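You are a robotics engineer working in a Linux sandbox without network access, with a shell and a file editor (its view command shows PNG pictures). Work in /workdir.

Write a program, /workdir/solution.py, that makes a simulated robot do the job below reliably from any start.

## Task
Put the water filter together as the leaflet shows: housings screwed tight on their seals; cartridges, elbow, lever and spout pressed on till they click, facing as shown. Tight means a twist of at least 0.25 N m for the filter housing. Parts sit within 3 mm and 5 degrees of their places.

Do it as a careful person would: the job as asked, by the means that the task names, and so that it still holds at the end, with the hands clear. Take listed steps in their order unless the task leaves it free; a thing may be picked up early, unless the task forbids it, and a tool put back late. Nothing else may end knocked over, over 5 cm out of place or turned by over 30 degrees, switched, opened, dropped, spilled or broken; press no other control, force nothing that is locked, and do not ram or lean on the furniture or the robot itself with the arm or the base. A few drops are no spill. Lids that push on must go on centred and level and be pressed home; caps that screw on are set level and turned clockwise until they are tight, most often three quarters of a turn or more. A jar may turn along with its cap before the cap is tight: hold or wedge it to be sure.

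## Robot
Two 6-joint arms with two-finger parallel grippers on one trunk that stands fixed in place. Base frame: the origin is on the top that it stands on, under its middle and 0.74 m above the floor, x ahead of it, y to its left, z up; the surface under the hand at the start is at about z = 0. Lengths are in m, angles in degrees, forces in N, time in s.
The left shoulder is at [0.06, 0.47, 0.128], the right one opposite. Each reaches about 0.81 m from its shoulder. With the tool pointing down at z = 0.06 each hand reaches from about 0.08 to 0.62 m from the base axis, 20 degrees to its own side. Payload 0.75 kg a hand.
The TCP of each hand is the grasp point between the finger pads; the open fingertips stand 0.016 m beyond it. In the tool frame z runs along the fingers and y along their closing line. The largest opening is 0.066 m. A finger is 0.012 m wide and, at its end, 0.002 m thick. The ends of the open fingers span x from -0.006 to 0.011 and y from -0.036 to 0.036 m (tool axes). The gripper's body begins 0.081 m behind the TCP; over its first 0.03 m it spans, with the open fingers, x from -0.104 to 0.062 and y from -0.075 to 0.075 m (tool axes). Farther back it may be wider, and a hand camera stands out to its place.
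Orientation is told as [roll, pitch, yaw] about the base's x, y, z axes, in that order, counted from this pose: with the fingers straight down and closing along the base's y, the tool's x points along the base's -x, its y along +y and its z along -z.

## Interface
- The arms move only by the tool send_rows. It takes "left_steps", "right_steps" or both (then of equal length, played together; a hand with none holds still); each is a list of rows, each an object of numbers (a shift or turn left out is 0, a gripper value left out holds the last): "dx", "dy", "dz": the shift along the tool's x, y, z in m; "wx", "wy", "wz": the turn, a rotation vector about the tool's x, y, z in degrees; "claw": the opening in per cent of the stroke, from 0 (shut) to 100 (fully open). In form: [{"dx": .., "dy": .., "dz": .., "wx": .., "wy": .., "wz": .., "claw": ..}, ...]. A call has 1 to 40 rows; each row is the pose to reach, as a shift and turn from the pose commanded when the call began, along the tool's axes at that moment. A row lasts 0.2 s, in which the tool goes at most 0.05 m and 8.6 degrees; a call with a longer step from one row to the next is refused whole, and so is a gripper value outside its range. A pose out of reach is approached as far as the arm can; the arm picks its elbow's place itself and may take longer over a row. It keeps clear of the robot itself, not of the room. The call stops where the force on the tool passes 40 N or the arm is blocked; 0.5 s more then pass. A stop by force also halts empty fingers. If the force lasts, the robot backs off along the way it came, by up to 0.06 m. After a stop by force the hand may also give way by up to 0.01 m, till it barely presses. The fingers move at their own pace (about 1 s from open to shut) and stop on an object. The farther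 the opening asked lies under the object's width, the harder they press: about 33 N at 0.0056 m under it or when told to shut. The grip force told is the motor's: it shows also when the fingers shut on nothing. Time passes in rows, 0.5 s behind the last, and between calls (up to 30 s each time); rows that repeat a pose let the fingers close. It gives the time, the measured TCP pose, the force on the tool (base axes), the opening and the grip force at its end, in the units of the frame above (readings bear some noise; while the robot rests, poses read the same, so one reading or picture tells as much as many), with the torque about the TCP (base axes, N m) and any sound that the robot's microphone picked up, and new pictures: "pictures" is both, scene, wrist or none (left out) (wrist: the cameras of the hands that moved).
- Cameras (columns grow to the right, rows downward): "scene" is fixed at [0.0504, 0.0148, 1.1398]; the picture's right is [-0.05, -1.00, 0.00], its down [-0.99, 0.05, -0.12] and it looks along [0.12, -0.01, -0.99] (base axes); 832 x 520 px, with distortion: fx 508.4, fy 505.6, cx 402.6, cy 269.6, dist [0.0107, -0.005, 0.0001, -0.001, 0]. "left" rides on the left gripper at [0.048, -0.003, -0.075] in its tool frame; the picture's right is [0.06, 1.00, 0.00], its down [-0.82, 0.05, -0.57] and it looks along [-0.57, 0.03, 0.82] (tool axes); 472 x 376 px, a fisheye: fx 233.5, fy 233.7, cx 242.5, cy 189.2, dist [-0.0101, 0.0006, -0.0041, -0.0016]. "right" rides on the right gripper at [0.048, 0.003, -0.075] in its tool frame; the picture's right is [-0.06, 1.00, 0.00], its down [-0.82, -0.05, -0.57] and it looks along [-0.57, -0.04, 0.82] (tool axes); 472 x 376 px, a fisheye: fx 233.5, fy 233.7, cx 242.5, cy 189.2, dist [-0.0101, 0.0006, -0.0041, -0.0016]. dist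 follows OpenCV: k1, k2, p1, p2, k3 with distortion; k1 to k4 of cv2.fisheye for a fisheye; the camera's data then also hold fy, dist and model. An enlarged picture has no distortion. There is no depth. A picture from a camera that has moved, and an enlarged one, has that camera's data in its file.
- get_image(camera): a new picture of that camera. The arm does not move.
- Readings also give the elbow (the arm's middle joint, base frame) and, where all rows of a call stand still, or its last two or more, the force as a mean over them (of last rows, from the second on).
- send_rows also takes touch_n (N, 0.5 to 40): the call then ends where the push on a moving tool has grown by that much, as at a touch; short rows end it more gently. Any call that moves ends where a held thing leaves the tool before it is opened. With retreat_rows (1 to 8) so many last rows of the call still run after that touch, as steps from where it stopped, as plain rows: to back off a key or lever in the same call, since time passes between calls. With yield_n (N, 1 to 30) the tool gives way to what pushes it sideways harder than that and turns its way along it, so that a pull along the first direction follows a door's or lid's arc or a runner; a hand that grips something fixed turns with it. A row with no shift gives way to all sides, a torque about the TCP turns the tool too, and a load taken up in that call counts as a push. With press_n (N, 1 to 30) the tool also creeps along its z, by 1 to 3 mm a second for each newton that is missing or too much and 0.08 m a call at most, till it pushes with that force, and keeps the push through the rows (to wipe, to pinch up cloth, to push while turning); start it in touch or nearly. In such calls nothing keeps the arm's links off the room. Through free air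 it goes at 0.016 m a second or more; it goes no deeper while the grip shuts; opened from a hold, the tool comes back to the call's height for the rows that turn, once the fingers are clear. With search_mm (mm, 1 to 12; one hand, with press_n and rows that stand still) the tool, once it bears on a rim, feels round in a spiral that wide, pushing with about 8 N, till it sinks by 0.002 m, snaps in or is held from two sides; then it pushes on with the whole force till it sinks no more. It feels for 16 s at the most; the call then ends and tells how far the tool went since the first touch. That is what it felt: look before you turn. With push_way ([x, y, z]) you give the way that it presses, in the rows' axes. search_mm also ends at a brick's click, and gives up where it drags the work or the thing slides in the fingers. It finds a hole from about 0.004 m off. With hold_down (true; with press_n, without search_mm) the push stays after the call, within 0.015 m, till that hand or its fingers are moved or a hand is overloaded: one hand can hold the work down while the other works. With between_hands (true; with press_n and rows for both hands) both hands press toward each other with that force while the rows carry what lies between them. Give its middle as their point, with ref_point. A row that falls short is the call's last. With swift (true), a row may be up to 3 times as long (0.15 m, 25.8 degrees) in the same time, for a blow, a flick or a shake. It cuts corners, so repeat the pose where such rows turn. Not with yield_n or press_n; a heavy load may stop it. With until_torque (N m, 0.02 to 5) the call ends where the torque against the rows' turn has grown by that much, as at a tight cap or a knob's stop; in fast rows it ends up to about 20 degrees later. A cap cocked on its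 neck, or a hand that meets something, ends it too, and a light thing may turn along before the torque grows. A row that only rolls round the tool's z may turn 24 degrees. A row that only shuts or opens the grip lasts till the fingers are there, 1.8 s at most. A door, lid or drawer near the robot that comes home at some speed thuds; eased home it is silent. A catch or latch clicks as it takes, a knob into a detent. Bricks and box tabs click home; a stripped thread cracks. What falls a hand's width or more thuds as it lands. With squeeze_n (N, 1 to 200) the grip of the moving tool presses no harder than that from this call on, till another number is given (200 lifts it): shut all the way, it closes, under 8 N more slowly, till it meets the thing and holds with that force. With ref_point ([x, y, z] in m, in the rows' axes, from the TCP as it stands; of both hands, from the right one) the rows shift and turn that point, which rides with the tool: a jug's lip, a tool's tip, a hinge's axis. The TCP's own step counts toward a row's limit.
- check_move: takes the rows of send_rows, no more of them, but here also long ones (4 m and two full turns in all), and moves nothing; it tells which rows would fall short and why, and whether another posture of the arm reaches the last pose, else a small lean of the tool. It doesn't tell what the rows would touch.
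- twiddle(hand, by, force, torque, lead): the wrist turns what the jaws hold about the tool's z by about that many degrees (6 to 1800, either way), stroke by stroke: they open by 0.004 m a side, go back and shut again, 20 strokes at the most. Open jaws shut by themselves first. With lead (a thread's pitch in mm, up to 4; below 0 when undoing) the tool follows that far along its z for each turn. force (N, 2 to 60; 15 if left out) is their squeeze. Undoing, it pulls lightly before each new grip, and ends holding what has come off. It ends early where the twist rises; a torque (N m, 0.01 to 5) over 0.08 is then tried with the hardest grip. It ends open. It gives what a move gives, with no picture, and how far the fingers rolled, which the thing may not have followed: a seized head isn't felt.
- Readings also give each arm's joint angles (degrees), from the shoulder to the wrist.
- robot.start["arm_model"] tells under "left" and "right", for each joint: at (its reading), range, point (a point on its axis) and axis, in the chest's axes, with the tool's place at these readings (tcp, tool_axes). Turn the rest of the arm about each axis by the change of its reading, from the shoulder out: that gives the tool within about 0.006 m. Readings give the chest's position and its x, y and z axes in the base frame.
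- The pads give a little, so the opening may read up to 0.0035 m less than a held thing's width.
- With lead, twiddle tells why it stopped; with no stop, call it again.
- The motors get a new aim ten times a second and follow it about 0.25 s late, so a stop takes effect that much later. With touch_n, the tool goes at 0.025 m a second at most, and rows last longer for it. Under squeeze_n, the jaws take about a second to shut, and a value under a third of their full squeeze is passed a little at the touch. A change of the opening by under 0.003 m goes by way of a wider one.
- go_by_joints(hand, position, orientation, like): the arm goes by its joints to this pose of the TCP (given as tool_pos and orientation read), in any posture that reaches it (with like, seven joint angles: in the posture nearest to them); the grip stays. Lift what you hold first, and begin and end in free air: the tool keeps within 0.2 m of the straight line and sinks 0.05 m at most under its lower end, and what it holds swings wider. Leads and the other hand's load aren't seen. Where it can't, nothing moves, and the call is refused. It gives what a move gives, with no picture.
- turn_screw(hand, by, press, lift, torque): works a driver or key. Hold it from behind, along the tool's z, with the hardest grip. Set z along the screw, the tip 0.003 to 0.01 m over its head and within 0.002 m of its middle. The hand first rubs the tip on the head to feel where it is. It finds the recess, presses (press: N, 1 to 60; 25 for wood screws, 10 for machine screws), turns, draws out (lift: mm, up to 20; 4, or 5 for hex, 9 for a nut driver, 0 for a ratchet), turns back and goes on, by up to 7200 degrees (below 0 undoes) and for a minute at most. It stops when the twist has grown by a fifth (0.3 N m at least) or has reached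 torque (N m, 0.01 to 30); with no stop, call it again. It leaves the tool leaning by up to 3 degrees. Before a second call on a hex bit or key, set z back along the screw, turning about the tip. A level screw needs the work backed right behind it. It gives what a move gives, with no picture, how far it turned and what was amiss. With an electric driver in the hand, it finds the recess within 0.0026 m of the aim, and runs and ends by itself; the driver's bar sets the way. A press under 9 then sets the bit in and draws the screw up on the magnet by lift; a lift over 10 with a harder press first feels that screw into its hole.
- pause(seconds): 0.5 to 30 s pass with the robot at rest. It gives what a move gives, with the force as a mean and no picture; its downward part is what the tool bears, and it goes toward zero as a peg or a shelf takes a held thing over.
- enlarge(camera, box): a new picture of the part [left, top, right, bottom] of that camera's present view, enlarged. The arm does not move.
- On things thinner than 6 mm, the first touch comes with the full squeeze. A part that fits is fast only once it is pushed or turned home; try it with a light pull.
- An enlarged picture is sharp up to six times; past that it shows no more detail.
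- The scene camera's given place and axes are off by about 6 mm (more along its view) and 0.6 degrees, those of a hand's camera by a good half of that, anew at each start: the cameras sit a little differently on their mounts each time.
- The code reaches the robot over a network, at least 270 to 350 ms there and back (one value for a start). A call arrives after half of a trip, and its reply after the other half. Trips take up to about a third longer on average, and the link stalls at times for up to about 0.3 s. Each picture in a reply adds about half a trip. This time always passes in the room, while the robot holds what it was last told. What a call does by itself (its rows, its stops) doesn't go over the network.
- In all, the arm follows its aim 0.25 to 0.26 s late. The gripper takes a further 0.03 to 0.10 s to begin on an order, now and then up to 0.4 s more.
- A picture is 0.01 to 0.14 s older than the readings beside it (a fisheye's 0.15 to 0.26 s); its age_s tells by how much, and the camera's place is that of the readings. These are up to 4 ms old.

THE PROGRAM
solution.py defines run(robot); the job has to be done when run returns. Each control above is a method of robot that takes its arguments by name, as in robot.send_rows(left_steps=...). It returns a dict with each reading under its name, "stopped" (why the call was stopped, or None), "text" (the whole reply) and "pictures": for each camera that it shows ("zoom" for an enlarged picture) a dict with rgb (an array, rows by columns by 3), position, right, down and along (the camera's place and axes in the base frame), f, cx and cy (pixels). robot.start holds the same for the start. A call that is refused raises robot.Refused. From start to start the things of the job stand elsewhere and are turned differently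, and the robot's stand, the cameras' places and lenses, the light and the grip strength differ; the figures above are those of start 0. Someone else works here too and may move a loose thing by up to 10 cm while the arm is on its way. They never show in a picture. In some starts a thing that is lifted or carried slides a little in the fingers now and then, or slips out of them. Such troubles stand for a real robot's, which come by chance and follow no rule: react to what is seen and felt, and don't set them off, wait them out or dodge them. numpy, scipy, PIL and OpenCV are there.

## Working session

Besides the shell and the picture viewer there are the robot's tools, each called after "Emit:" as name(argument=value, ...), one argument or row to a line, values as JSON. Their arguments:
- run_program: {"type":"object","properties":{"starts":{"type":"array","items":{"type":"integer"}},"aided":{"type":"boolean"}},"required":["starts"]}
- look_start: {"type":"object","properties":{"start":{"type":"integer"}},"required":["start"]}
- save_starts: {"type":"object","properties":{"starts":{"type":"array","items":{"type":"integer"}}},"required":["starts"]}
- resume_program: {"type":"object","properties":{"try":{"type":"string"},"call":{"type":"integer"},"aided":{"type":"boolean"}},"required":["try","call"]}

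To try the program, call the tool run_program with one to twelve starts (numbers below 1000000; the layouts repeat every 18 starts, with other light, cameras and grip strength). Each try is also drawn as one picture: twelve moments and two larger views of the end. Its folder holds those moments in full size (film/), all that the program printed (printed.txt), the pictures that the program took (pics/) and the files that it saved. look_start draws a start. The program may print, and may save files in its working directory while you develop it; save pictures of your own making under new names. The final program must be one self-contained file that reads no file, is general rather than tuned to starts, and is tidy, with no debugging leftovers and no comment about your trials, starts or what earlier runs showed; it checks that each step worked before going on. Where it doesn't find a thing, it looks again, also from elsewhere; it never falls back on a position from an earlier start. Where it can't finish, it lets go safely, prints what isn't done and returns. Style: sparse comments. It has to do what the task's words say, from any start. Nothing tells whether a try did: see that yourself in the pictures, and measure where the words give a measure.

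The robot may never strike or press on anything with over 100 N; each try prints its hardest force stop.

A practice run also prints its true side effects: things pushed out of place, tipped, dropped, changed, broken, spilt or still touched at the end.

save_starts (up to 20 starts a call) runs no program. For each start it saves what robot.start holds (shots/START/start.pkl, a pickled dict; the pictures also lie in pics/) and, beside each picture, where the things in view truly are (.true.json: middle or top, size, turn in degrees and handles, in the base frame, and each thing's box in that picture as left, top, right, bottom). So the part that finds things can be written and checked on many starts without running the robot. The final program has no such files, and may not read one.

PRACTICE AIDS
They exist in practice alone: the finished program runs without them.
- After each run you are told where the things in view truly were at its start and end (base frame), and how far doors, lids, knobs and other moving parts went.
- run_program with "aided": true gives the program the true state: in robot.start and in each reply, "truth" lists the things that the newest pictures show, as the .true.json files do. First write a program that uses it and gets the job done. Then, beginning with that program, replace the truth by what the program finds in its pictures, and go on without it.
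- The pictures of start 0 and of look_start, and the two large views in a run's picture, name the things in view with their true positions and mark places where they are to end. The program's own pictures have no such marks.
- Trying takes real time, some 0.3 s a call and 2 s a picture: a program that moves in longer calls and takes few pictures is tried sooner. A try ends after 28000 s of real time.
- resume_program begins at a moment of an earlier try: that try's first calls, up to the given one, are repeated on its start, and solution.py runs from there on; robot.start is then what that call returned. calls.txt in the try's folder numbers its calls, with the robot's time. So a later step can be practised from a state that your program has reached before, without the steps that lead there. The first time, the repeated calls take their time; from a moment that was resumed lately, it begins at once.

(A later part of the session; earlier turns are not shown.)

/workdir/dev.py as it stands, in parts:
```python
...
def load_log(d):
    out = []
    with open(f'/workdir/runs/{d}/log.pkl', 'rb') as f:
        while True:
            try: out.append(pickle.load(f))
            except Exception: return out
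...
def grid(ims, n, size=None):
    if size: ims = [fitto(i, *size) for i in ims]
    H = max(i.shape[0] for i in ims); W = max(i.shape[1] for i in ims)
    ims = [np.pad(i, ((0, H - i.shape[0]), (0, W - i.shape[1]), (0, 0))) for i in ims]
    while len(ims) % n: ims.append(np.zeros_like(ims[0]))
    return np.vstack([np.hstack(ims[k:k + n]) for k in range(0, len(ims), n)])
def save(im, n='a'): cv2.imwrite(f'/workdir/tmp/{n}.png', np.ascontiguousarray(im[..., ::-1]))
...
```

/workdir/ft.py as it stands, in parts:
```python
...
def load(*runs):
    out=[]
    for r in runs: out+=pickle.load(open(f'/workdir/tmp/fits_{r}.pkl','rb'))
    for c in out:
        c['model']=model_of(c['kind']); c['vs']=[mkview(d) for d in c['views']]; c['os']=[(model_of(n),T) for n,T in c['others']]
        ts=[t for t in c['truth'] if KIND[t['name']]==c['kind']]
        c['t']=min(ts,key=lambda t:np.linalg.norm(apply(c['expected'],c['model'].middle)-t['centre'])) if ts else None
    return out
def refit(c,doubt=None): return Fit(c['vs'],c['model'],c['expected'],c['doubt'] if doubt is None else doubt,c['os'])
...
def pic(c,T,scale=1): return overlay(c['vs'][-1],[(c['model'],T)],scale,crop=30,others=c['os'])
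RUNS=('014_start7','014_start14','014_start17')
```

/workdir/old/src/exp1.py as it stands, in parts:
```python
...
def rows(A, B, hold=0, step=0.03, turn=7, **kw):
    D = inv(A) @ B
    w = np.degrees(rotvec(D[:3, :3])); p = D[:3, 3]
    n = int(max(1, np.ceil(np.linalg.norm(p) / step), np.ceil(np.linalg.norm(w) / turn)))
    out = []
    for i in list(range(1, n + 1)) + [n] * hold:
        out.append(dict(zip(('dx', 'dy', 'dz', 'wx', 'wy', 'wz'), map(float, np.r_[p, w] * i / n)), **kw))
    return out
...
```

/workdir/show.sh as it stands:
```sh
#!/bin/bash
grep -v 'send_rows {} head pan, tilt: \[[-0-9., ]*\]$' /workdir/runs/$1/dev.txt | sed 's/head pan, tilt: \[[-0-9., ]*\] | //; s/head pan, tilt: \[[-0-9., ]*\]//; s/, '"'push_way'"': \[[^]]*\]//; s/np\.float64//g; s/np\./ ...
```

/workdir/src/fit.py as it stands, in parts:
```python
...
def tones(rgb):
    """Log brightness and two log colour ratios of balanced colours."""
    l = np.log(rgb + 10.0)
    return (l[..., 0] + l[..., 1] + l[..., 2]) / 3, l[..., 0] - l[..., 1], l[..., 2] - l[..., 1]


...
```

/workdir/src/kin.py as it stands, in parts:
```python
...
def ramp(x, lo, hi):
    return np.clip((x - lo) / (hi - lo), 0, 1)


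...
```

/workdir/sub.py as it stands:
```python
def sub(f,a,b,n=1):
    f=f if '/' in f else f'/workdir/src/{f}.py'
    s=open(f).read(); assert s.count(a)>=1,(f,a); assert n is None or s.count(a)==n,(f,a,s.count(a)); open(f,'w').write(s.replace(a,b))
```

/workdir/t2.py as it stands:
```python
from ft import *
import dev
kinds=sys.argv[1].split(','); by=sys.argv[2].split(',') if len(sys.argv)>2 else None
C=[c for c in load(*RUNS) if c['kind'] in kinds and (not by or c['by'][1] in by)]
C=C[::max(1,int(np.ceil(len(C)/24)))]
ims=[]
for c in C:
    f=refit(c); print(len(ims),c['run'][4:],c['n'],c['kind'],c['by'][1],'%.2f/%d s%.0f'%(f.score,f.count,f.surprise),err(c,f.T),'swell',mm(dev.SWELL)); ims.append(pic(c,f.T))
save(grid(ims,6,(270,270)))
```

View /workdir/tmp/a.png

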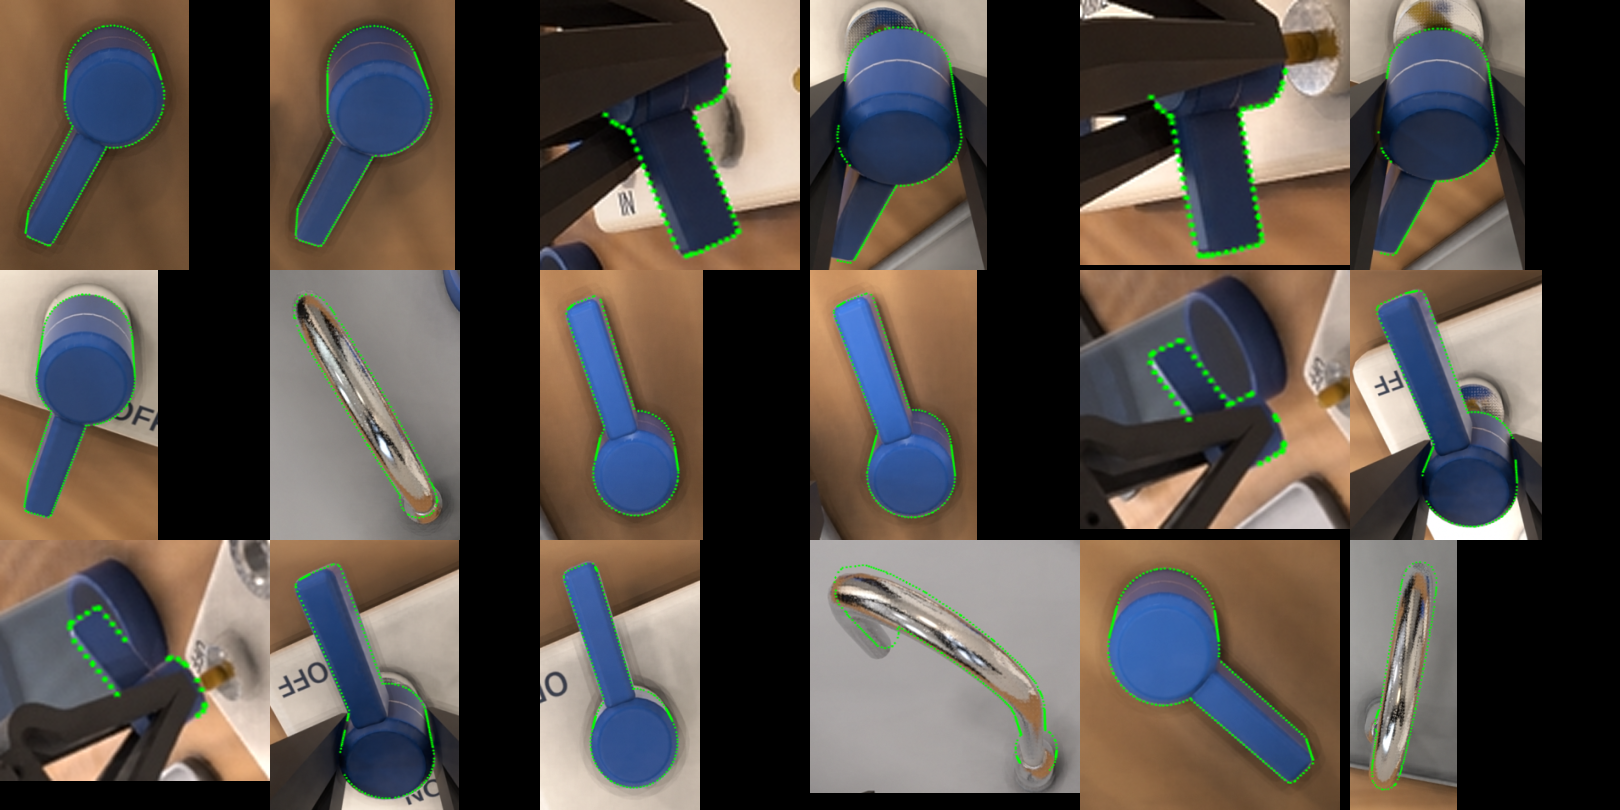

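```bash
cd /workdir && cat > t3.py <<'EOF'
from ft import *
C=[c for c in load(*RUNS) if c['kind']=='spout']
ims=[]
for c in C:
    v=c['vs'][0]; print(v.rgb.shape,v.f); ims.append(v.rgb)
    y=np.stack(tones(cv2.GaussianBlur(v.image,(0,0),0.7)),-1); g=np.sqrt(sum((cv2.Sobel(y,cv2.CV_32F,i,1-i)**2*[1,2,2]).sum(-1) for i in (0,1)))*3/8
    ims.append(np.repeat(np.clip(g/0.2*255,0,255).astype(np.uint8)[...,None],3,2))
save(grid(ims[::2]+ims[1::2],3))
EOF
OMP_NUM_THREADS=1 python t3.py
```

```text
(472, 472, 3) 492.9
(472, 472, 3) 546.7
(472, 472, 3) 493.1
```

View /workdir/tmp/a.png

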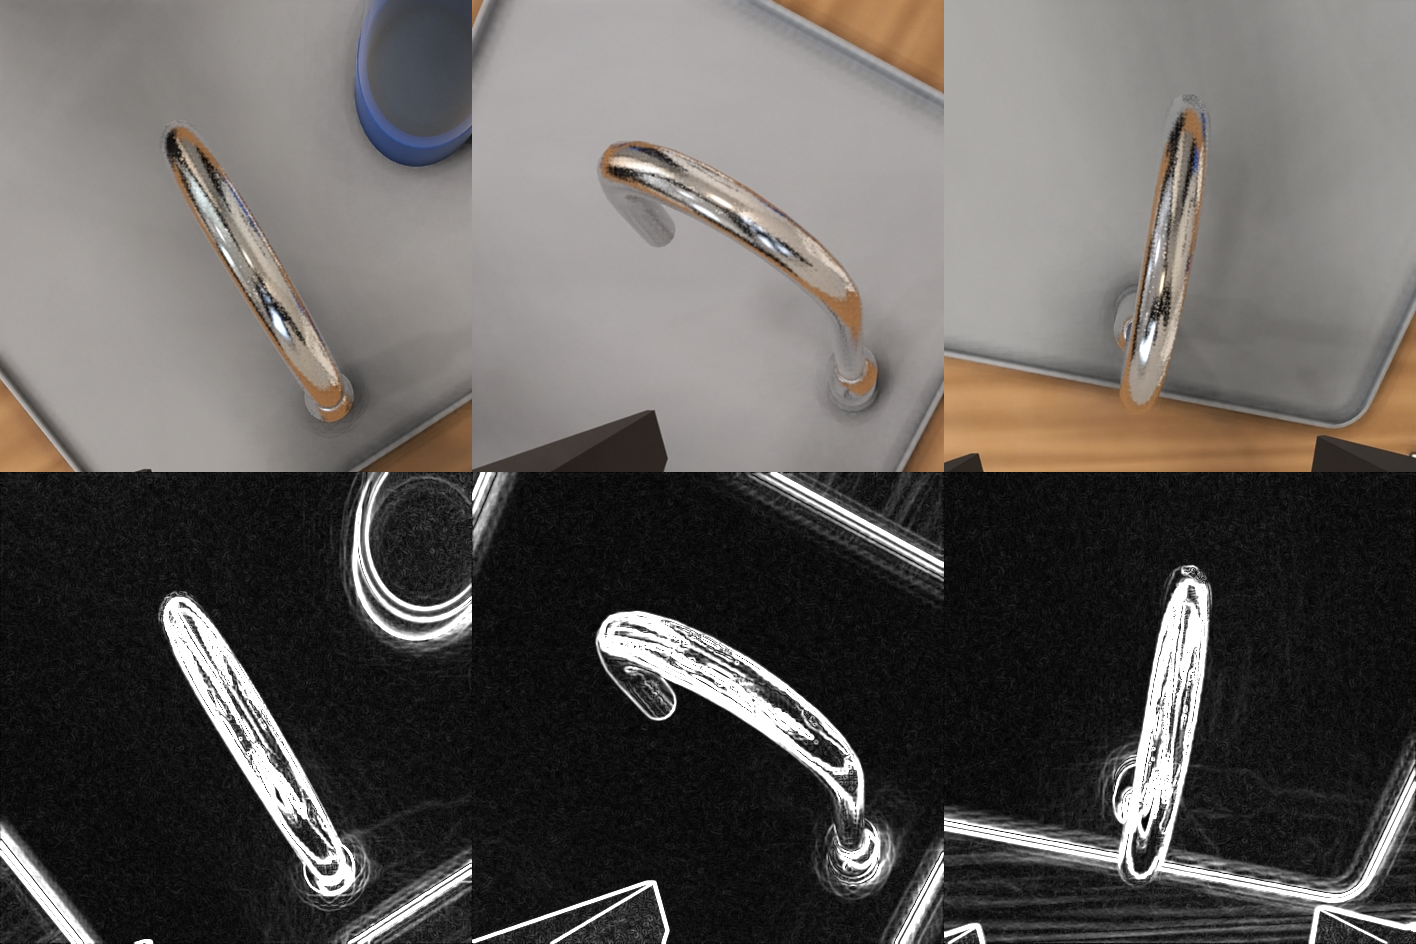

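```bash
cd /workdir && python - <<'EOF'
from sub import sub
sub('fit',"s = np.arange(-reach - 3, reach + 4)","s = np.arange(-reach - 3, reach + 13)")
sub('fit',"""    merit = np.sqrt(dy ** 2 + 2 * da ** 2 + 2 * db ** 2)
    merit = merit ** 2 / (merit ** 2 + 0.2 ** 2)
""","""    contrast = dy ** 2 + 2 * da ** 2 + 2 * db ** 2
    merit = contrast / (contrast + np.where(inner == 'chrome', 0.07, 0.2)[:, None] ** 2)
""")
sub('fit',"""ramp(dy[i], -0.2, 0)
""","""ramp(dy[i], -0.2, 0)
        elif c == 'chrome':
            merit[i] *= 0.05 + 1 / (1 + sum(np.roll(contrast[i], -k, 1) for k in range(4, 10)) / 0.04)
""")
sub('fit',"((b >= a) & (b > c))","((b >= a) & (b > c) & (s[3:-3] <= reach))")
EOF
OMP_NUM_THREADS=1 python t2.py spout; python - <<'EOF'
from ft import *
C=[c for c in load(*RUNS) if c['kind']=='spout']
save(grid([pic(c,refit(c).T,2) for c in C],3))
EOF
```

```text
0 start7 79 spout sight 0.90/208 s2 [2.2, 2.3, 0.8] yaw -0.2 tilt 1.7/2 swell -0.4
1 start14 68 spout sight 0.72/420 s4 [2.2, 0.6, -1.4] yaw -0.7 tilt 2.7/2 swell -0.2
2 start17 30 spout sight 0.83/260 s2 [0.9, -4.1, -1.8] yaw 1.0 tilt 1.3/2 swell -0.5
```

View /workdir/tmp/a.png

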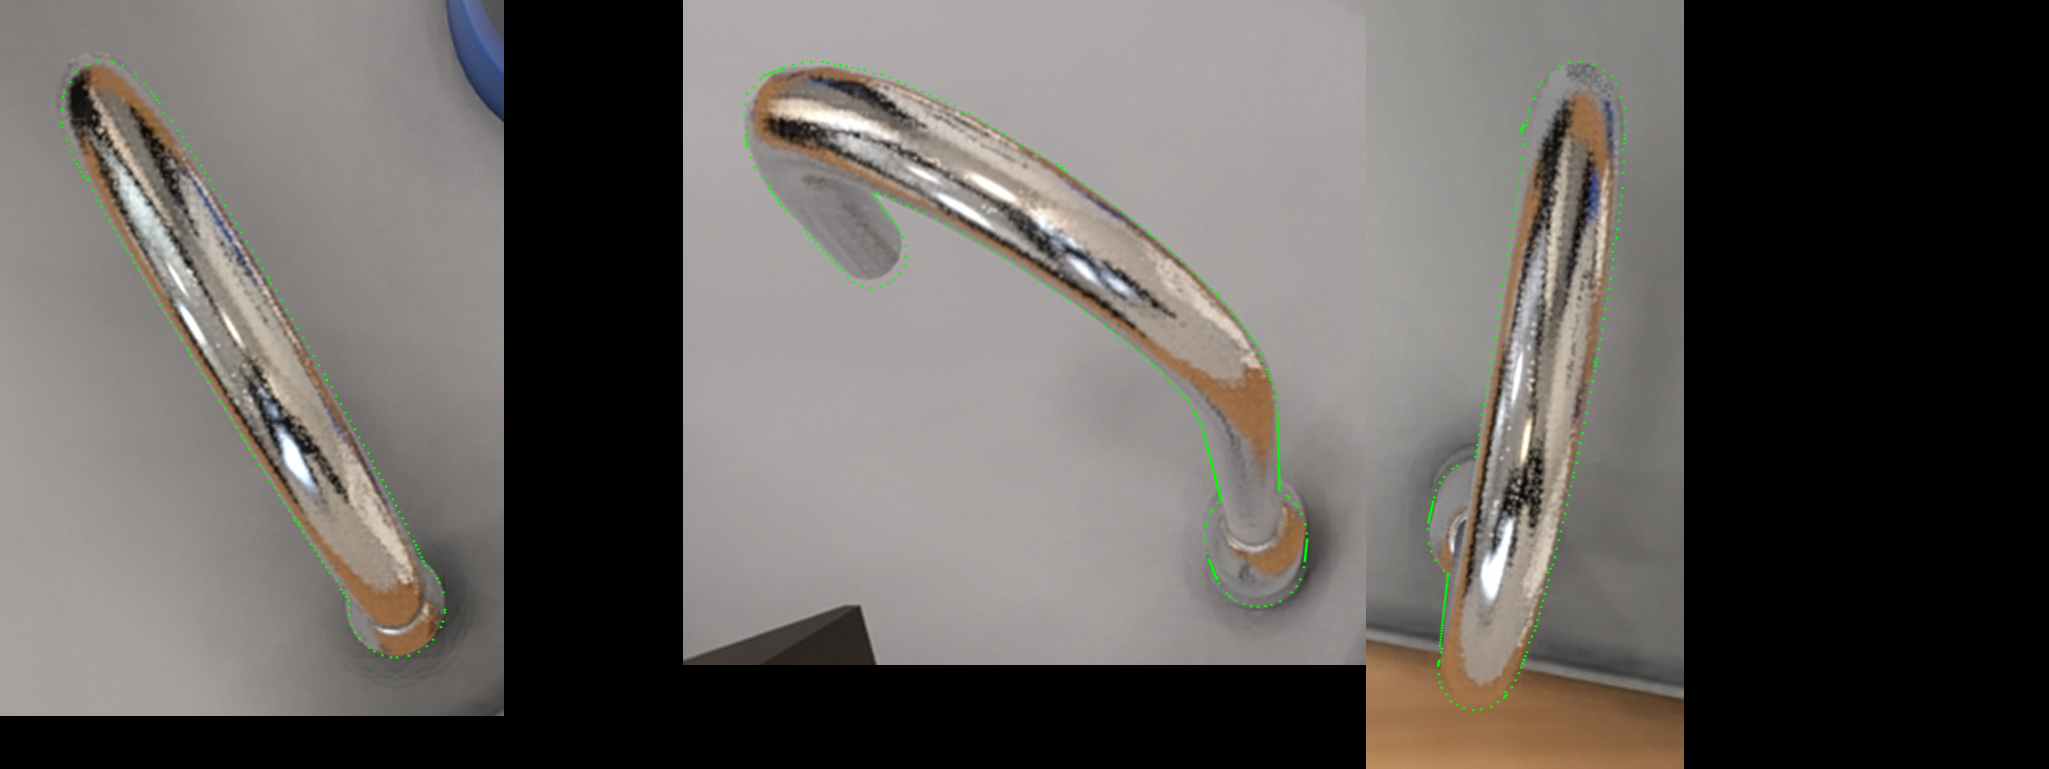

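```bash
cd /workdir && ./show.sh 014_start14 | grep -B6 -A1 'TROUBLE' | tail -n +9 | cut -c1-250; ./show.sh 014_start17 | tail -8 | cut -c1-250; OMP_NUM_THREADS=1 python t2.py sediment,carbon,seal sight,check
```

```text
--
[98 189s]   lowered [0.6,-0.7,11.8] [-0.2,-0.1,-0.1] F [1,0,6] T [0.35,0.2,-0.02] []
[99 191s]   down [0.5,-0.7,5.1] [-0.2,-0.1,-0.2] F [2,-1,5] T [0.27,0.22,0.0]
[103 195s]   check first seal 0.65/335 [0.4,0.3,0.6] tilt 1.2 yaw 138.4 TRUE mid [-50.0,29.9,34.0] yaw 134 tilt 0
[103 195s] PLAN sediment cartridge left True 0.1 k 6 lean 0 0 yaw 0
[108 205s]   sight sediment 0.66 299 [0.9,2.0,-2.2] [-0.4,0.4,-0.2] est-true [0.8,2.0,-1.9] yaw 25.8/26 tilt 0.5/0
[113 212s]   sight sediment 0.5 308 [0.3,-0.1,-0.5] [0.1,0.1,1.5] est-true [0.8,2.0,-1.9] yaw 25.8/26 tilt 0.5/0
[113 212s] TROUBLE the sediment is not where it was
[113 212s] PLAN first housing right True 0.63 k 1 lean 45 45 yaw 0
--
[674 1225s]   turn 840 [-0.6,-0.2,-0.0] [0.0,-0.3,-0.6] F [-11,14,-1] T [-0.15,-0.5,0.25] []
[679 1231s]   check second housing 0.66/252 [0.2,-0.2,-0.8] tilt 0.2 yaw -68.9 TRUE mid [50.5,30.0,110.0] yaw -82 tilt 0
[679 1231s] STROKE left 6 -120.0 1.7
[683 1239s]   sight housing 0.79 222 [3.2,-0.4,0.4] [-1.1,-1.9,1.5] est-true [4.2,1.6,-0.5] yaw -142.0/-157 tilt 2.1/0
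[688 1245s]   sight housing 0.8 255 [0.1,-0.4,0.3] [-0.4,-0.3,0.9] est-true [4.3,1.3,-0.2] yaw -141.2/-157 tilt 2.5/0
[691 1252s]   width 56.5 [-0.4,-1.0,-0.7] [-0.2,-0.2,-0.1] [0.1,0.1,-3.1] [0.6,0.0,-0.2]
[691 1252s] TROUBLE the fingers missed the housing
[491 841s]   press 8 [0.7,0.6,-0.3] [0.1,-0.1,-0.1] F [-5,-6,5] T [0.29,-0.21,-0.03] ['snap']
[496 847s]   check carbon cartridge 1.00/330 [-0.5,-0.5,-1.0] tilt 0.7 yaw 71.3 TRUE mid [49.3,30.5,99.0] yaw 71 tilt 1
[496 847s] PLAN second housing right True 0.39 k 2 lean 30 30 yaw -0
[501 857s]   sight housing 1.0 236 [-0.8,-3.8,-0.9] [-0.2,0.4,0.7] est-true [-0.8,-3.7,-0.8] yaw -152.3/-153 tilt 0.4/0
[505 861s]   sight housing 1.0 227 [-0.2,0.4,0.3] [-0.0,-0.1,0.3] est-true [-1.0,-3.3,-0.5] yaw -152.0/-153 tilt 0.4/0
[508 868s]   width 39.0 [-0.3,0.2,-1.8] [-0.0,-0.0,0.5] [0.3,0.7,-1.3] [0.3,-0.2,0.2]
[510 873s] send_rows {} heard: thud | stopped in row 14 (right hand): the held thing left the tool; the commanded pose is now the measured one
[510 873s] TROUBLE the right arm was stopped in row 14 (right hand): the held thing left the tool; the commanded pose is now the measured one
0 start7 84 seal sight 0.94/471 s1 [2.3, 0.6, 1.0] yaw 0.0 tilt 0.4/0 swell 0.0
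1 start7 117 seal check 0.92/284 s4 [-2.6, 1.1, 0.3] yaw 0.0 tilt 2.1/0 swell -0.0
2 start7 126 sediment sight 1.00/150 s0 [3.8, 2.5, 0.7] yaw 0.0 tilt 0.5/0 swell 0.0
3 start7 421 seal sight 0.97/488 s1 [3.3, -0.2, 0.9] yaw 0.0 tilt 0.1/0 swell 0.1
4 start7 446 seal check 0.90/329 s2 [-1.6, 1.0, -0.1] yaw 0.0 tilt 0.7/0 swell 0.1
5 start7 459 carbon sight 0.88/150 s1 [2.7, -1.4, 1.3] yaw 0.0 tilt 0.7/0 swell 0.0
6 start14 73 seal sight 0.96/465 s1 [1.3, 2.6, -1.2] yaw 0.0 tilt 0.4/0 swell 0.0
7 start14 103 seal check 0.66/328 s3 [1.4, 2.6, -0.0] yaw 0.0 tilt 0.8/0 swell 0.1
8 start14 113 sediment sight 0.50/308 s0 [1.1, 1.9, -2.4] yaw 0.0 tilt 0.5/0 swell -0.0
9 start14 385 seal sight 0.98/449 s0 [2.3, 2.3, -1.5] yaw 0.0 tilt 0.6/0 swell 0.0
10 start14 416 carbon sight 0.93/150 s1 [1.0, 2.6, -1.6] yaw 0.0 tilt 0.3/0 swell -0.0
11 start14 456 carbon check 0.96/150 s0 [1.2, 2.4, -0.5] yaw 0.0 tilt 0.6/0 swell 0.0
12 start17 42 seal sight 0.95/470 s0 [-2.0, -3.2, 0.2] yaw 0.0 tilt 0.4/0 swell 0.0
13 start17 94 sediment sight 0.91/341 s2 [-4.7, -3.5, 1.4] yaw 0.0 tilt 1.2/0 swell 0.1
14 start17 127 sediment check 1.00/38 s5 [-2.1, -4.5, -3.4] yaw 0.0 tilt 5.0/1 swell -0.0
15 start17 405 seal sight 0.96/475 s0 [-3.8, -2.1, -0.4] yaw 0.0 tilt 0.3/0 swell 0.0
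16 start17 445 carbon sight 0.97/332 s6 [-3.3, -2.3, -3.3] yaw 0.0 tilt 1.5/0 swell -0.0
17 start17 496 carbon check 1.00/331 s1 [-3.5, -3.1, -1.4] yaw 0.0 tilt 0.8/1 swell 0.0
```

View /workdir/tmp/a.png

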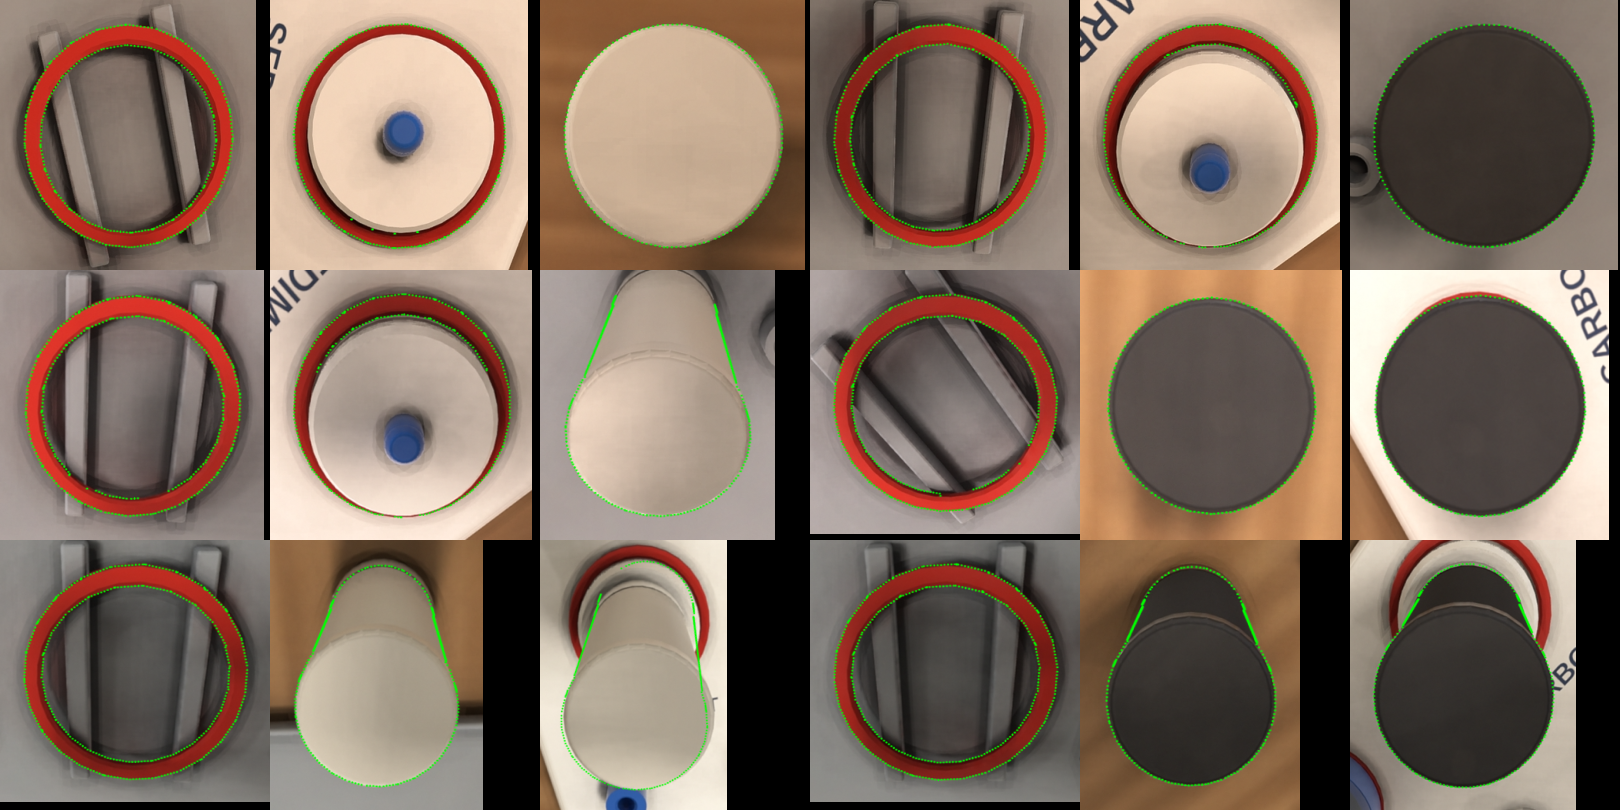

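```bash
cd /workdir && python - <<'EOF'
from dev import *
L=load_log('014_start7')
for n in range(56,72):
    d=L[n]; a=d['args']; rows=a.get('right_steps')
    print(n,d['call'],d.get('t'),d.get('heard'),d.get('right_tool_pos'),d.get('right_wrist_force'),rows and len(rows),rows and {k:round(v*(1000 if k[0]=='d' else 1),1) for k,v in rows[-1].items()})
print(L[62]['text'][:1500])
import collections
print(collections.Counter(str(d.get('heard')) for r in os.listdir('runs') if os.path.exists(f'runs/{r}/log.pkl') for d in load_log(r)))
EOF
sed -n 1,60p runs/014_start7/printed.txt | cut -c1-220
```

```text
56 send_rows 126.9 None [0.2389, 0.013, 0.0707] [-1.0, -2.2, 2.9] 3 {'dx': -0.9, 'dy': -3.1, 'dz': 1.2, 'wx': 0.3, 'wy': 0.0, 'wz': -0.2}
57 send_rows 128.3 None [0.2412, 0.0111, 0.0679] [-4.6, -13.6, -1.9] 3 {'dx': -1.0, 'dy': -2.9, 'dz': 0.9, 'wx': 0.3, 'wy': -0.0, 'wz': 0.4}
58 send_rows 129.8 None [0.2431, 0.0122, 0.0697] [-4.4, -11.0, -1.8] 3 {'dx': -2.7, 'dy': -0.1, 'dz': -3.4, 'wx': -0.3, 'wy': -0.1, 'wz': 0.2}
59 send_rows 132.2 None [0.2418, 0.0111, 0.0596] [1.0, 2.3, 3.4] 8 {'dx': 7.1, 'dy': 3.4, 'dz': 14.6, 'wx': -0.2, 'wy': 0.5, 'wz': -0.0}
60 send_rows 133.9 None [0.2425, 0.0112, 0.0567] [0.6, -2.3, 6.4] 4 {'dx': 0.0, 'dy': 0.6, 'dz': 3.6, 'wx': -0.1, 'wy': -0.2, 'wz': -0.4}
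61 send_rows 136.1 None [0.2424, 0.011, 0.0562] [6.1, 10.6, 2.4] 7 {'dx': -2.2, 'dy': 1.8, 'dz': -13.1, 'wx': -0.7, 'wy': -1.4, 'wz': 0.4}
62 send_rows 138.7 pop [0.2424, 0.0112, 0.0562] [-1.7, -13.0, 9.7] 9 {'dx': 6.7, 'dy': 0.6, 'dz': 20.9, 'wx': 1.0, 'wy': 2.6, 'wz': -0.9}
63 send_rows 140.5 None [0.2424, 0.0112, 0.0562] [-2.7, -19.3, 15.3] 5 {'dx': 1.8, 'dy': 0.6, 'dz': 5.6, 'wx': 0.1, 'wy': 0.4, 'wz': 0.4}
64 send_rows 142.6 snap [0.2422, 0.0112, 0.0562] [4.2, 1.8, 27.4] 6 {'dx': 6.4, 'dy': -1.0, 'dz': 8.2, 'wx': 0.4, 'wy': 1.2, 'wz': -0.1}
65 send_rows 144.8 pop [0.2421, 0.0113, 0.0562] [3.4, 3.9, 7.7] 7 {'dx': -10.4, 'dy': -1.0, 'dz': -24.0, 'wx': -1.0, 'wy': -2.8, 'wz': 0.4}
66 send_rows 146.6 None [0.2417, 0.0111, 0.0563] [6.3, 13.6, 2.2] 5 {'dx': -2.9, 'dy': -1.8, 'dz': -11.3, 'wx': -1.5, 'wy': -1.4, 'wz': -5.6}
67 get_image None None None None None None
68 send_rows 149.0 None [0.2421, 0.0107, 0.0565] [-1.0, -13.5, 5.3] 5 {'dx': 3.8, 'dy': 1.9, 'dz': 15.0, 'wx': 1.7, 'wy': 1.8, 'wz': 5.9}
69 get_image None None None None None None
70 send_rows 150.9 None [0.2421, 0.0109, 0.0565] [-1.6, -10.8, 1.6] 3 {'dx': -1.8, 'dy': -0.4, 'dz': -5.2, 'wx': -0.1, 'wy': -0.6, 'wz': 0.0}
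71 send_rows 152.5 None [0.2397, 0.0118, 0.0561] [1.4, 1.6, 3.9] 1 {'claw': 64.1}
t: 138.7
left_tool_pos: [0.229, 0.1444, 0.1575]
left_orientation: [-60.4, 3.3, -1.8]
left_wrist_force: [-1.3, 0.8, 1.8]
left_wrist_torque: [-0.01, 0.03, -0.12]
left_gripper_width: 0.0662
left_grasp_force: 0.0
left_joint angles: [40.2, -12.3, 0.0, 138.6, 82.5, 44.9, -19.5]
left_elbow: [0.0551, 0.4752, 0.4321]
right_tool_pos: [0.2424, 0.0112, 0.0562]
right_orientation: [-4.2, -10.2, 50.4]
right_wrist_force: [-1.7, -13.0, 9.7]
right_wrist_torque: [0.35, -0.01, 0.04]
right_gripper_width: 0.0204
right_grasp_force: 28.3
right_joint angles: [72.2, 30.8, 0.0, 79.2, -8.7, 62.3, 25.7]
right_elbow: [0.1213, -0.2746, 0.3555]
right joints allow a turn about the tool's z of: [150.0, -200.0]
chest position: [-0.0001, 0.0, 0.128]
chest axes: [[1.0, 0.0, 0.0001], [0.0, 1.0, 0.0], [-0.0001, 0.0, 1.0]]
heard: pop
spout the spout is not where it was
cpu 27.375741647 calls 738Traceback (most recent call last):
  File "<stdin>", line 8, in <module>
    self.update(iterable, **kwds)
    ~~~~~~~~~~~^^^^^^^^^^^^^^^^^^
    _count_elements(self, iterable)
    ~~~~~~~~~~~~~~~^^^^^^^^^^^^^^^^
  File "<stdin>", line 8, in <genexpr>
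AttributeError: 'list' object has no attribute 'get'
```

```bash
cd /workdir && grep -H 'heard\|PLAN' runs/0{09,10,11,12,13,14}*/dev.txt | grep -B1 heard | sed 's/head pan, tilt: \[[-0-9., ]*\]//; s/runs.//; s/.dev.txt//' | cut -c1-130 | grep -v '^--'
```

```text
013_start14:[89 171s] PLAN elbow left True 5.01 k 21 lean 20 70 yaw 60
013_start14:[137 262s] send_rows {} heard: snap
013_start4:[101 189s] PLAN elbow left True 3.06 k 17 lean 44 52 yaw 60
013_start4:[154 283s] send_rows {} heard: snap
013_start4:[156 287s] send_rows {} heard: pop
014_start14:[22 67s] PLAN lever right True 0.37 k 44 lean 0 0 yaw -0
014_start14:[53 117s] send_rows {} heard: snap
014_start14:[411 746s] PLAN carbon cartridge left True 0.26 k 5 lean 15 15 yaw 0
014_start14:[451 816s] send_rows {} heard: snap
014_start17:[89 162s] PLAN sediment cartridge left True 0.15 k 6 lean 0 0 yaw -0
014_start17:[122 217s] send_rows {} heard: snap
014_start17:[440 765s] PLAN carbon cartridge right True 0.09 k 6 lean 0 0 yaw -0
014_start17:[491 841s] send_rows {} heard: snap
014_start17:[496 847s] PLAN second housing right True 0.39 k 2 lean 30 30 yaw -0
014_start17:[510 873s] send_rows {} heard: thud | stopped in row 14 (right hand): the held thing left the tool; the commanded pose
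014_start7:[24 76s] PLAN lever right True 0.07 k 54 lean 0 0 yaw -0
014_start7:[62 139s] send_rows {} heard: pop
014_start7:[64 143s] send_rows {} heard: snap
014_start7:[65 145s] send_rows {} heard: pop
014_start7:[117 233s] PLAN sediment cartridge left True 0.54 k 4 lean 30 30 yaw -0
014_start7:[159 304s] send_rows {} heard: snap
014_start7:[446 814s] PLAN carbon cartridge left True 0.23 k 5 lean 15 15 yaw -0
014_start7:[486 887s] send_rows {} heard: snap
```

```bash
cd /workdir && ./show.sh 013_start4 | awk -F'[][ ]' '$2>=146 && $2<=165' | cut -c1-200; ./show.sh 013_start14 | awk -F'[][ ]' '$2>=132 && $2<=146' | cut -c1-200; python - <<'EOF'
from dev import *
for run,side,rng in (('013_start4',None,range(151,159)),('014_start14',None,range(50,59)),('014_start7',None,range(154,162))):
  L=load_log(run)
  for n in rng:
    d=L[n]; a=d['args']; side='right' if 'right_steps' in a else 'left'; rows=a.get(side+'_steps')
    if rows: print(n,d.get('heard'),d.get(side+'_tool_pos'),d.get(side+'_wrist_force'),d.get(side+'_wrist_torque'),len(rows),{k:round(v*(1000 if k[0]=='d' else 1),1) for k,v in rows[-1].items()})
EOF
```

```text
[146 267s]   sight elbow 0.75 79 [0.4,-0.6,-0.6] [-0.3,-0.9,-0.0] est-true [8.5,-7.3,0.2] yaw -32.3/-32 tilt 1.3/0
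[150 272s]   sight elbow 0.63 71 [-0.2,0.2,-0.4] [0.0,-0.2,-0.1] est-true [8.3,-7.1,-0.1] yaw -32.4/-32 tilt 1.4/0
[152 276s]   width 14.9 [-0.7,-0.6,0.5] [-0.0,0.3,-0.2] [-0.3,-0.1,-0.6] [0.2,0.2,-0.2]
[153 281s]   turned [-0.2,-0.1,1.2] [-0.2,0.2,0.2] F [6,-12,-1] T [0.06,0.11,0.03] []
[154 283s] send_rows {} heard: snap
[154 283s]   press 0.1 [0.3,-0.1,-0.2] [-0.3,0.0,-0.1] F [0,2,5] T [-0.08,0.19,0.06] ['snap']
[156 287s] send_rows {} heard: pop
[157 287s] Traceback (most recent call last):
[133 250s]   sight elbow 0.62 69 [0.0,-0.3,-0.4] [0.0,0.1,0.1] est-true [3.0,2.8,-0.4] yaw -16.8/-16 tilt 1.1/0
[135 255s]   width 14.9 [-0.1,-0.6,0.1] [-0.1,0.1,-0.0] [0.1,0.6,-1.8] [0.0,-0.1,0.5]
[136 260s]   turned [0.1,-0.8,1.1] [0.0,0.1,0.3] F [-4,9,0] T [-0.34,-0.03,0.08] []
[137 262s] send_rows {} heard: snap
[137 262s]   press 0.1 [-0.5,-1.2,0.0] [-0.1,-0.0,-0.0] F [0,-4,9] T [0.27,0.08,0.03] ['snap']
[140 265s] Traceback (most recent call last):
151 None [0.2826, 0.0454, 0.0729] [1.7, -1.4, 4.3] [0.19, 0.17, 0.04] 6 {'dx': 0.1, 'dy': -2.9, 'dz': 30.1, 'wx': -0.0, 'wy': -0.1, 'wz': 0.9}
152 None [0.283, 0.0458, 0.0719] [0.0, 1.6, 3.5] [-0.02, 0.03, 0.0] 1 {'claw': 0.0}
153 None [0.2817, 0.0457, 0.0721] [6.1, -12.3, -1.4] [0.06, 0.11, 0.03] 20 {'dx': -0.7, 'dy': -0.5, 'dz': -17.5, 'wx': 0.2, 'wy': -0.6, 'wz': 59.3}
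154 snap [0.282, 0.0458, 0.0707] [0.3, 2.4, 4.8] [-0.08, 0.19, 0.06] 8 {'dx': 0.3, 'dy': -1.9, 'dz': 20.0, 'wx': 1.1, 'wy': 1.8, 'wz': 0.2}
155 None [0.282, 0.0458, 0.0706] [-0.7, 1.5, 5.3] [0.05, -0.07, -0.02] 3 {'dx': 0.1, 'dy': 0.4, 'dz': -1.8, 'wx': 0.0, 'wy': -0.3, 'wz': -0.1}
156 pop [0.2819, 0.0457, 0.0706] [-2.7, 6.9, 0.2] [-0.2, -0.06, -0.06] 5 {'dx': -1.2, 'dy': 1.0, 'dz': -2.0, 'wx': -0.1, 'wy': -0.3, 'wz': -6.2}Traceback (most recent call last):
  File "<stdin>", line 5, in <module>
IndexError: list index out of range
```

```bash
cd /workdir && for r in 014_start7 014_start14 014_start17; do echo == $r; ./show.sh $r | grep '  turn \|STROKE\|check.*hous\|PLAN.*hous' | sed -E 's/.*turn ([0-9]+) \[[^,]*,[^,]*,([^]]*)\] \[[^,]*,[^,]*,([^]]*)\].*T \[[^,]*,[^,]*,([^]]*)\].*/\1:\4(\3)/; s/.*STROKE (.).* ([0-9]+) (-[0-9]+).*/<\1\2/; s/.*TRUE mid \[[^,]*,[^,]*,([^]]*)\] yaw ([-0-9]*).*/z\1,y\2>/; s/.*PLAN/\nPLAN/' | tr '\n' ' '; echo; done
```

```text
== 014_start7
 PLAN first housing right True 0.23 k 3 lean 15 15 yaw 0 z117.0,y164> <r4 30:0.04(0.4) 60:0.02(0.4) 90:0.04(0.1) 120:0.1(0.1) z116.0,y44> <r4 150:0.1(0.4) 180:0.11(0.2) 210:0.04(0.2) 240:0.07(0.4) z115.0,y-82> <r4 270:0.05(0.3) 300:0.06(0.6) 330:0.05(0.4) 360:0.01(0.4) z114.0,y158> <r4 390:0.09(0.3) 420:0.1(0.3) 450:0.07(0.2) 480:0.05(0.3) z113.0,y37> <r4 510:0.06(0.3) 540:0.1(0.3) 570:0.12(0.4) 600:0.06(0.4) z112.0,y-83> <r4 630:0.11(0.4) 660:0.1(0.5) 690:0.04(0.2) 720:0.03(0.3) z111.0,y156> <r4 750:0.05(-0.0) 780:0.07(0.4) 810:0.04(0.1) 840:0.04(0.4) z110.0,y37> <r4 870:0.07(0.5) 900:0.09(0.3) 930:0.08(0.4) 960:0.0(0.6) z109.0,y-83> <r4 990:0.1(0.6) 1020:0.05(0.5) 1050:0.1(0.5) 1080:0.39(1.5) z108.0,y158> <r4 1110:0.78(3.0) 1140:0.69(3.0) z108.0,y154>  PLAN second housing right True 0.39 k 2 lean 30 30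 yaw -0 z117.0,y168> <r4 30:0.11(0.4) 60:0.0(0.2) 90:0.02(0.1) 120:0.04(0.3) z116.0,y48> <r4 150:0.12(0.4) 180:0.07(0.4) 210:0.03(0.1) 240:0.05(0.3) z115.0,y-71> <r4 270:0.11(0.3) 300:0.07(0.5) 330:0.1(0.2) 360:0.07(0.1) z114.0,y169> <r4 390:0.07(0.1) 420:0.07(0.5) 450:0.09(0.5) 480:0.07(0.3) z113.0,y49> <r4 510:0.08(0.4) 540:0.07(0.5) 570:0.08(0.4) 600:0.06(0.4) z112.0,y-72> <r4 630:0.07(0.3) 660:0.09(0.5) 690:0.07(0.4) 720:0.08(0.4) z111.0,y168> <r4 750:0.06(0.4) 780:0.05(0.4) 810:0.07(0.7) 840:0.09(0.5) z110.0,y49> <r4 870:0.06(0.4) 900:0.08(0.3) 930:0.13(0.2) 960:0.05(0.3) z109.0,y-71> <r4 990:0.06(0.4) 1020:0.03(0.5) 1050:0.03(0.2) 1080:0.08(0.4) z108.0,y170> <r4 1110:0.89(3.3) 1140:0.92(3.5) z108.0,y155> 
== 014_start14
 PLAN first housing right True 0.63 k 1 lean 45 45 yaw 0 z117.0,y16> <l4 30:0.05(0.2) 60:0.09(-0.1) 90:0.07(0.0) 120:0.07(-0.1) z116.0,y-105> <l4 150:0.05(0.1) 180:0.04(0.2) 210:0.12(0.1) 240:0.12(-0.0) z115.0,y135> <l4 270:0.03(0.0) 300:0.13(0.2) 330:0.08(-0.1) 360:0.05(0.0) z114.0,y15> <l4 390:0.11(0.1) 420:0.1(0.1) 450:0.01(0.2) 480:0.07(-0.0) z113.0,y-105> <l4 510:0.03(0.2) 540:0.07(-0.0) 570:0.05(0.2) 600:0.09(-0.1) z112.0,y136> <l4 630:0.04(0.3) 660:0.04(0.2) 690:0.07(-0.1) 720:0.05(-0.1) z111.0,y16> <l4 750:0.08(0.4) 780:0.09(0.2) 810:0.06(0.1) 840:0.03(0.1) z110.0,y-104> <l4 870:0.1(0.3) 900:0.02(0.0) 930:0.07(0.0) 960:0.05(0.1) z109.0,y137> <l4 990:0.1(0.1) 1020:0.09(0.2) 1050:0.11(-0.1) 1080:0.06(0.2) z108.0,y17> <l4 1110:0.63(2.0) 1140:0.57(2.2) z108.0,y7>  PLAN second housing right True 0.45 k 2 lean 30 30 yaw 0 z117.0,y47> <r6 30:0.11(-0.2) 60:0.09(0.2) 90:0.21(0.7) 120:0.23(0.2) z116.0,y-73> <r6 150:0.15(0.0) 180:0.07(0.8) 210:0.19(0.1) 240:0.21(0.5) z115.0,y167> <r6 270:0.14(0.4) 300:0.05(0.3) 330:0.15(0.2) 360:0.23(0.3) z114.0,y47> <r6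 390:0.15(0.3) 420:0.05(0.3) 450:0.14(0.1) 480:0.2(0.7) z113.0,y-74> <r6 510:0.14(-0.2) 540:0.05(-0.0) 570:0.16(0.1) 600:0.2(0.6) z112.0,y163> <l6 630:0.09(0.1) 660:0.02(0.3) 690:0.18(0.2) 720:0.18(-0.5) z111.0,y38> <l6 750:0.15(-0.1) 780:0.08(0.0) 810:0.17(0.0) 840:0.25(-0.6) z110.0,y-82> <l6 
== 014_start17
 PLAN first housing left True 0.36 k 2 lean 30 30 yaw -0 z117.0,y-163> <l5 30:0.07(-0.1) 60:0.08(0.1) 90:0.06(0.2) 120:0.1(-0.4) z116.0,y74> <l4 150:0.08(0.0) 180:0.06(0.0) 210:0.02(-0.1) 240:0.05(-0.2) z115.0,y-46> <l5 270:0.1(-0.5) 300:0.07(-0.2) 330:0.1(-0.1) 360:0.09(-0.7) z114.0,y-172> <l4 390:0.08(0.0) 420:0.08(-0.1) 450:0.05(-0.2) 480:0.08(-0.0) z113.0,y68> <l5 510:0.1(0.6) 540:0.04(0.0) 570:0.11(-0.4) 600:0.13(-0.2) z112.0,y-59> <l4 630:0.05(0.2) 660:0.01(-0.0) 690:0.08(-0.1) 720:0.11(-0.3) z111.0,y-179> <l4 750:0.06(0.0) 780:0.08(-0.2) 810:0.09(-0.1) 840:0.05(-0.0) z110.0,y61> <l4 870:0.01(0.1) 900:0.09(0.1) 930:0.1(0.2) 960:0.04(-0.3) z109.0,y-60> <l4 990:0.08(0.1) 1020:0.05(-0.1) 1050:0.07(-0.0) 1080:0.95(3.3) z108.0,y-172> <l4 1110:0.54(1.9) 1140:0.56(1.6) z108.0,y-172>  PLAN second housing right True 0.39 k 2 lean 30 30 yaw -0 
```

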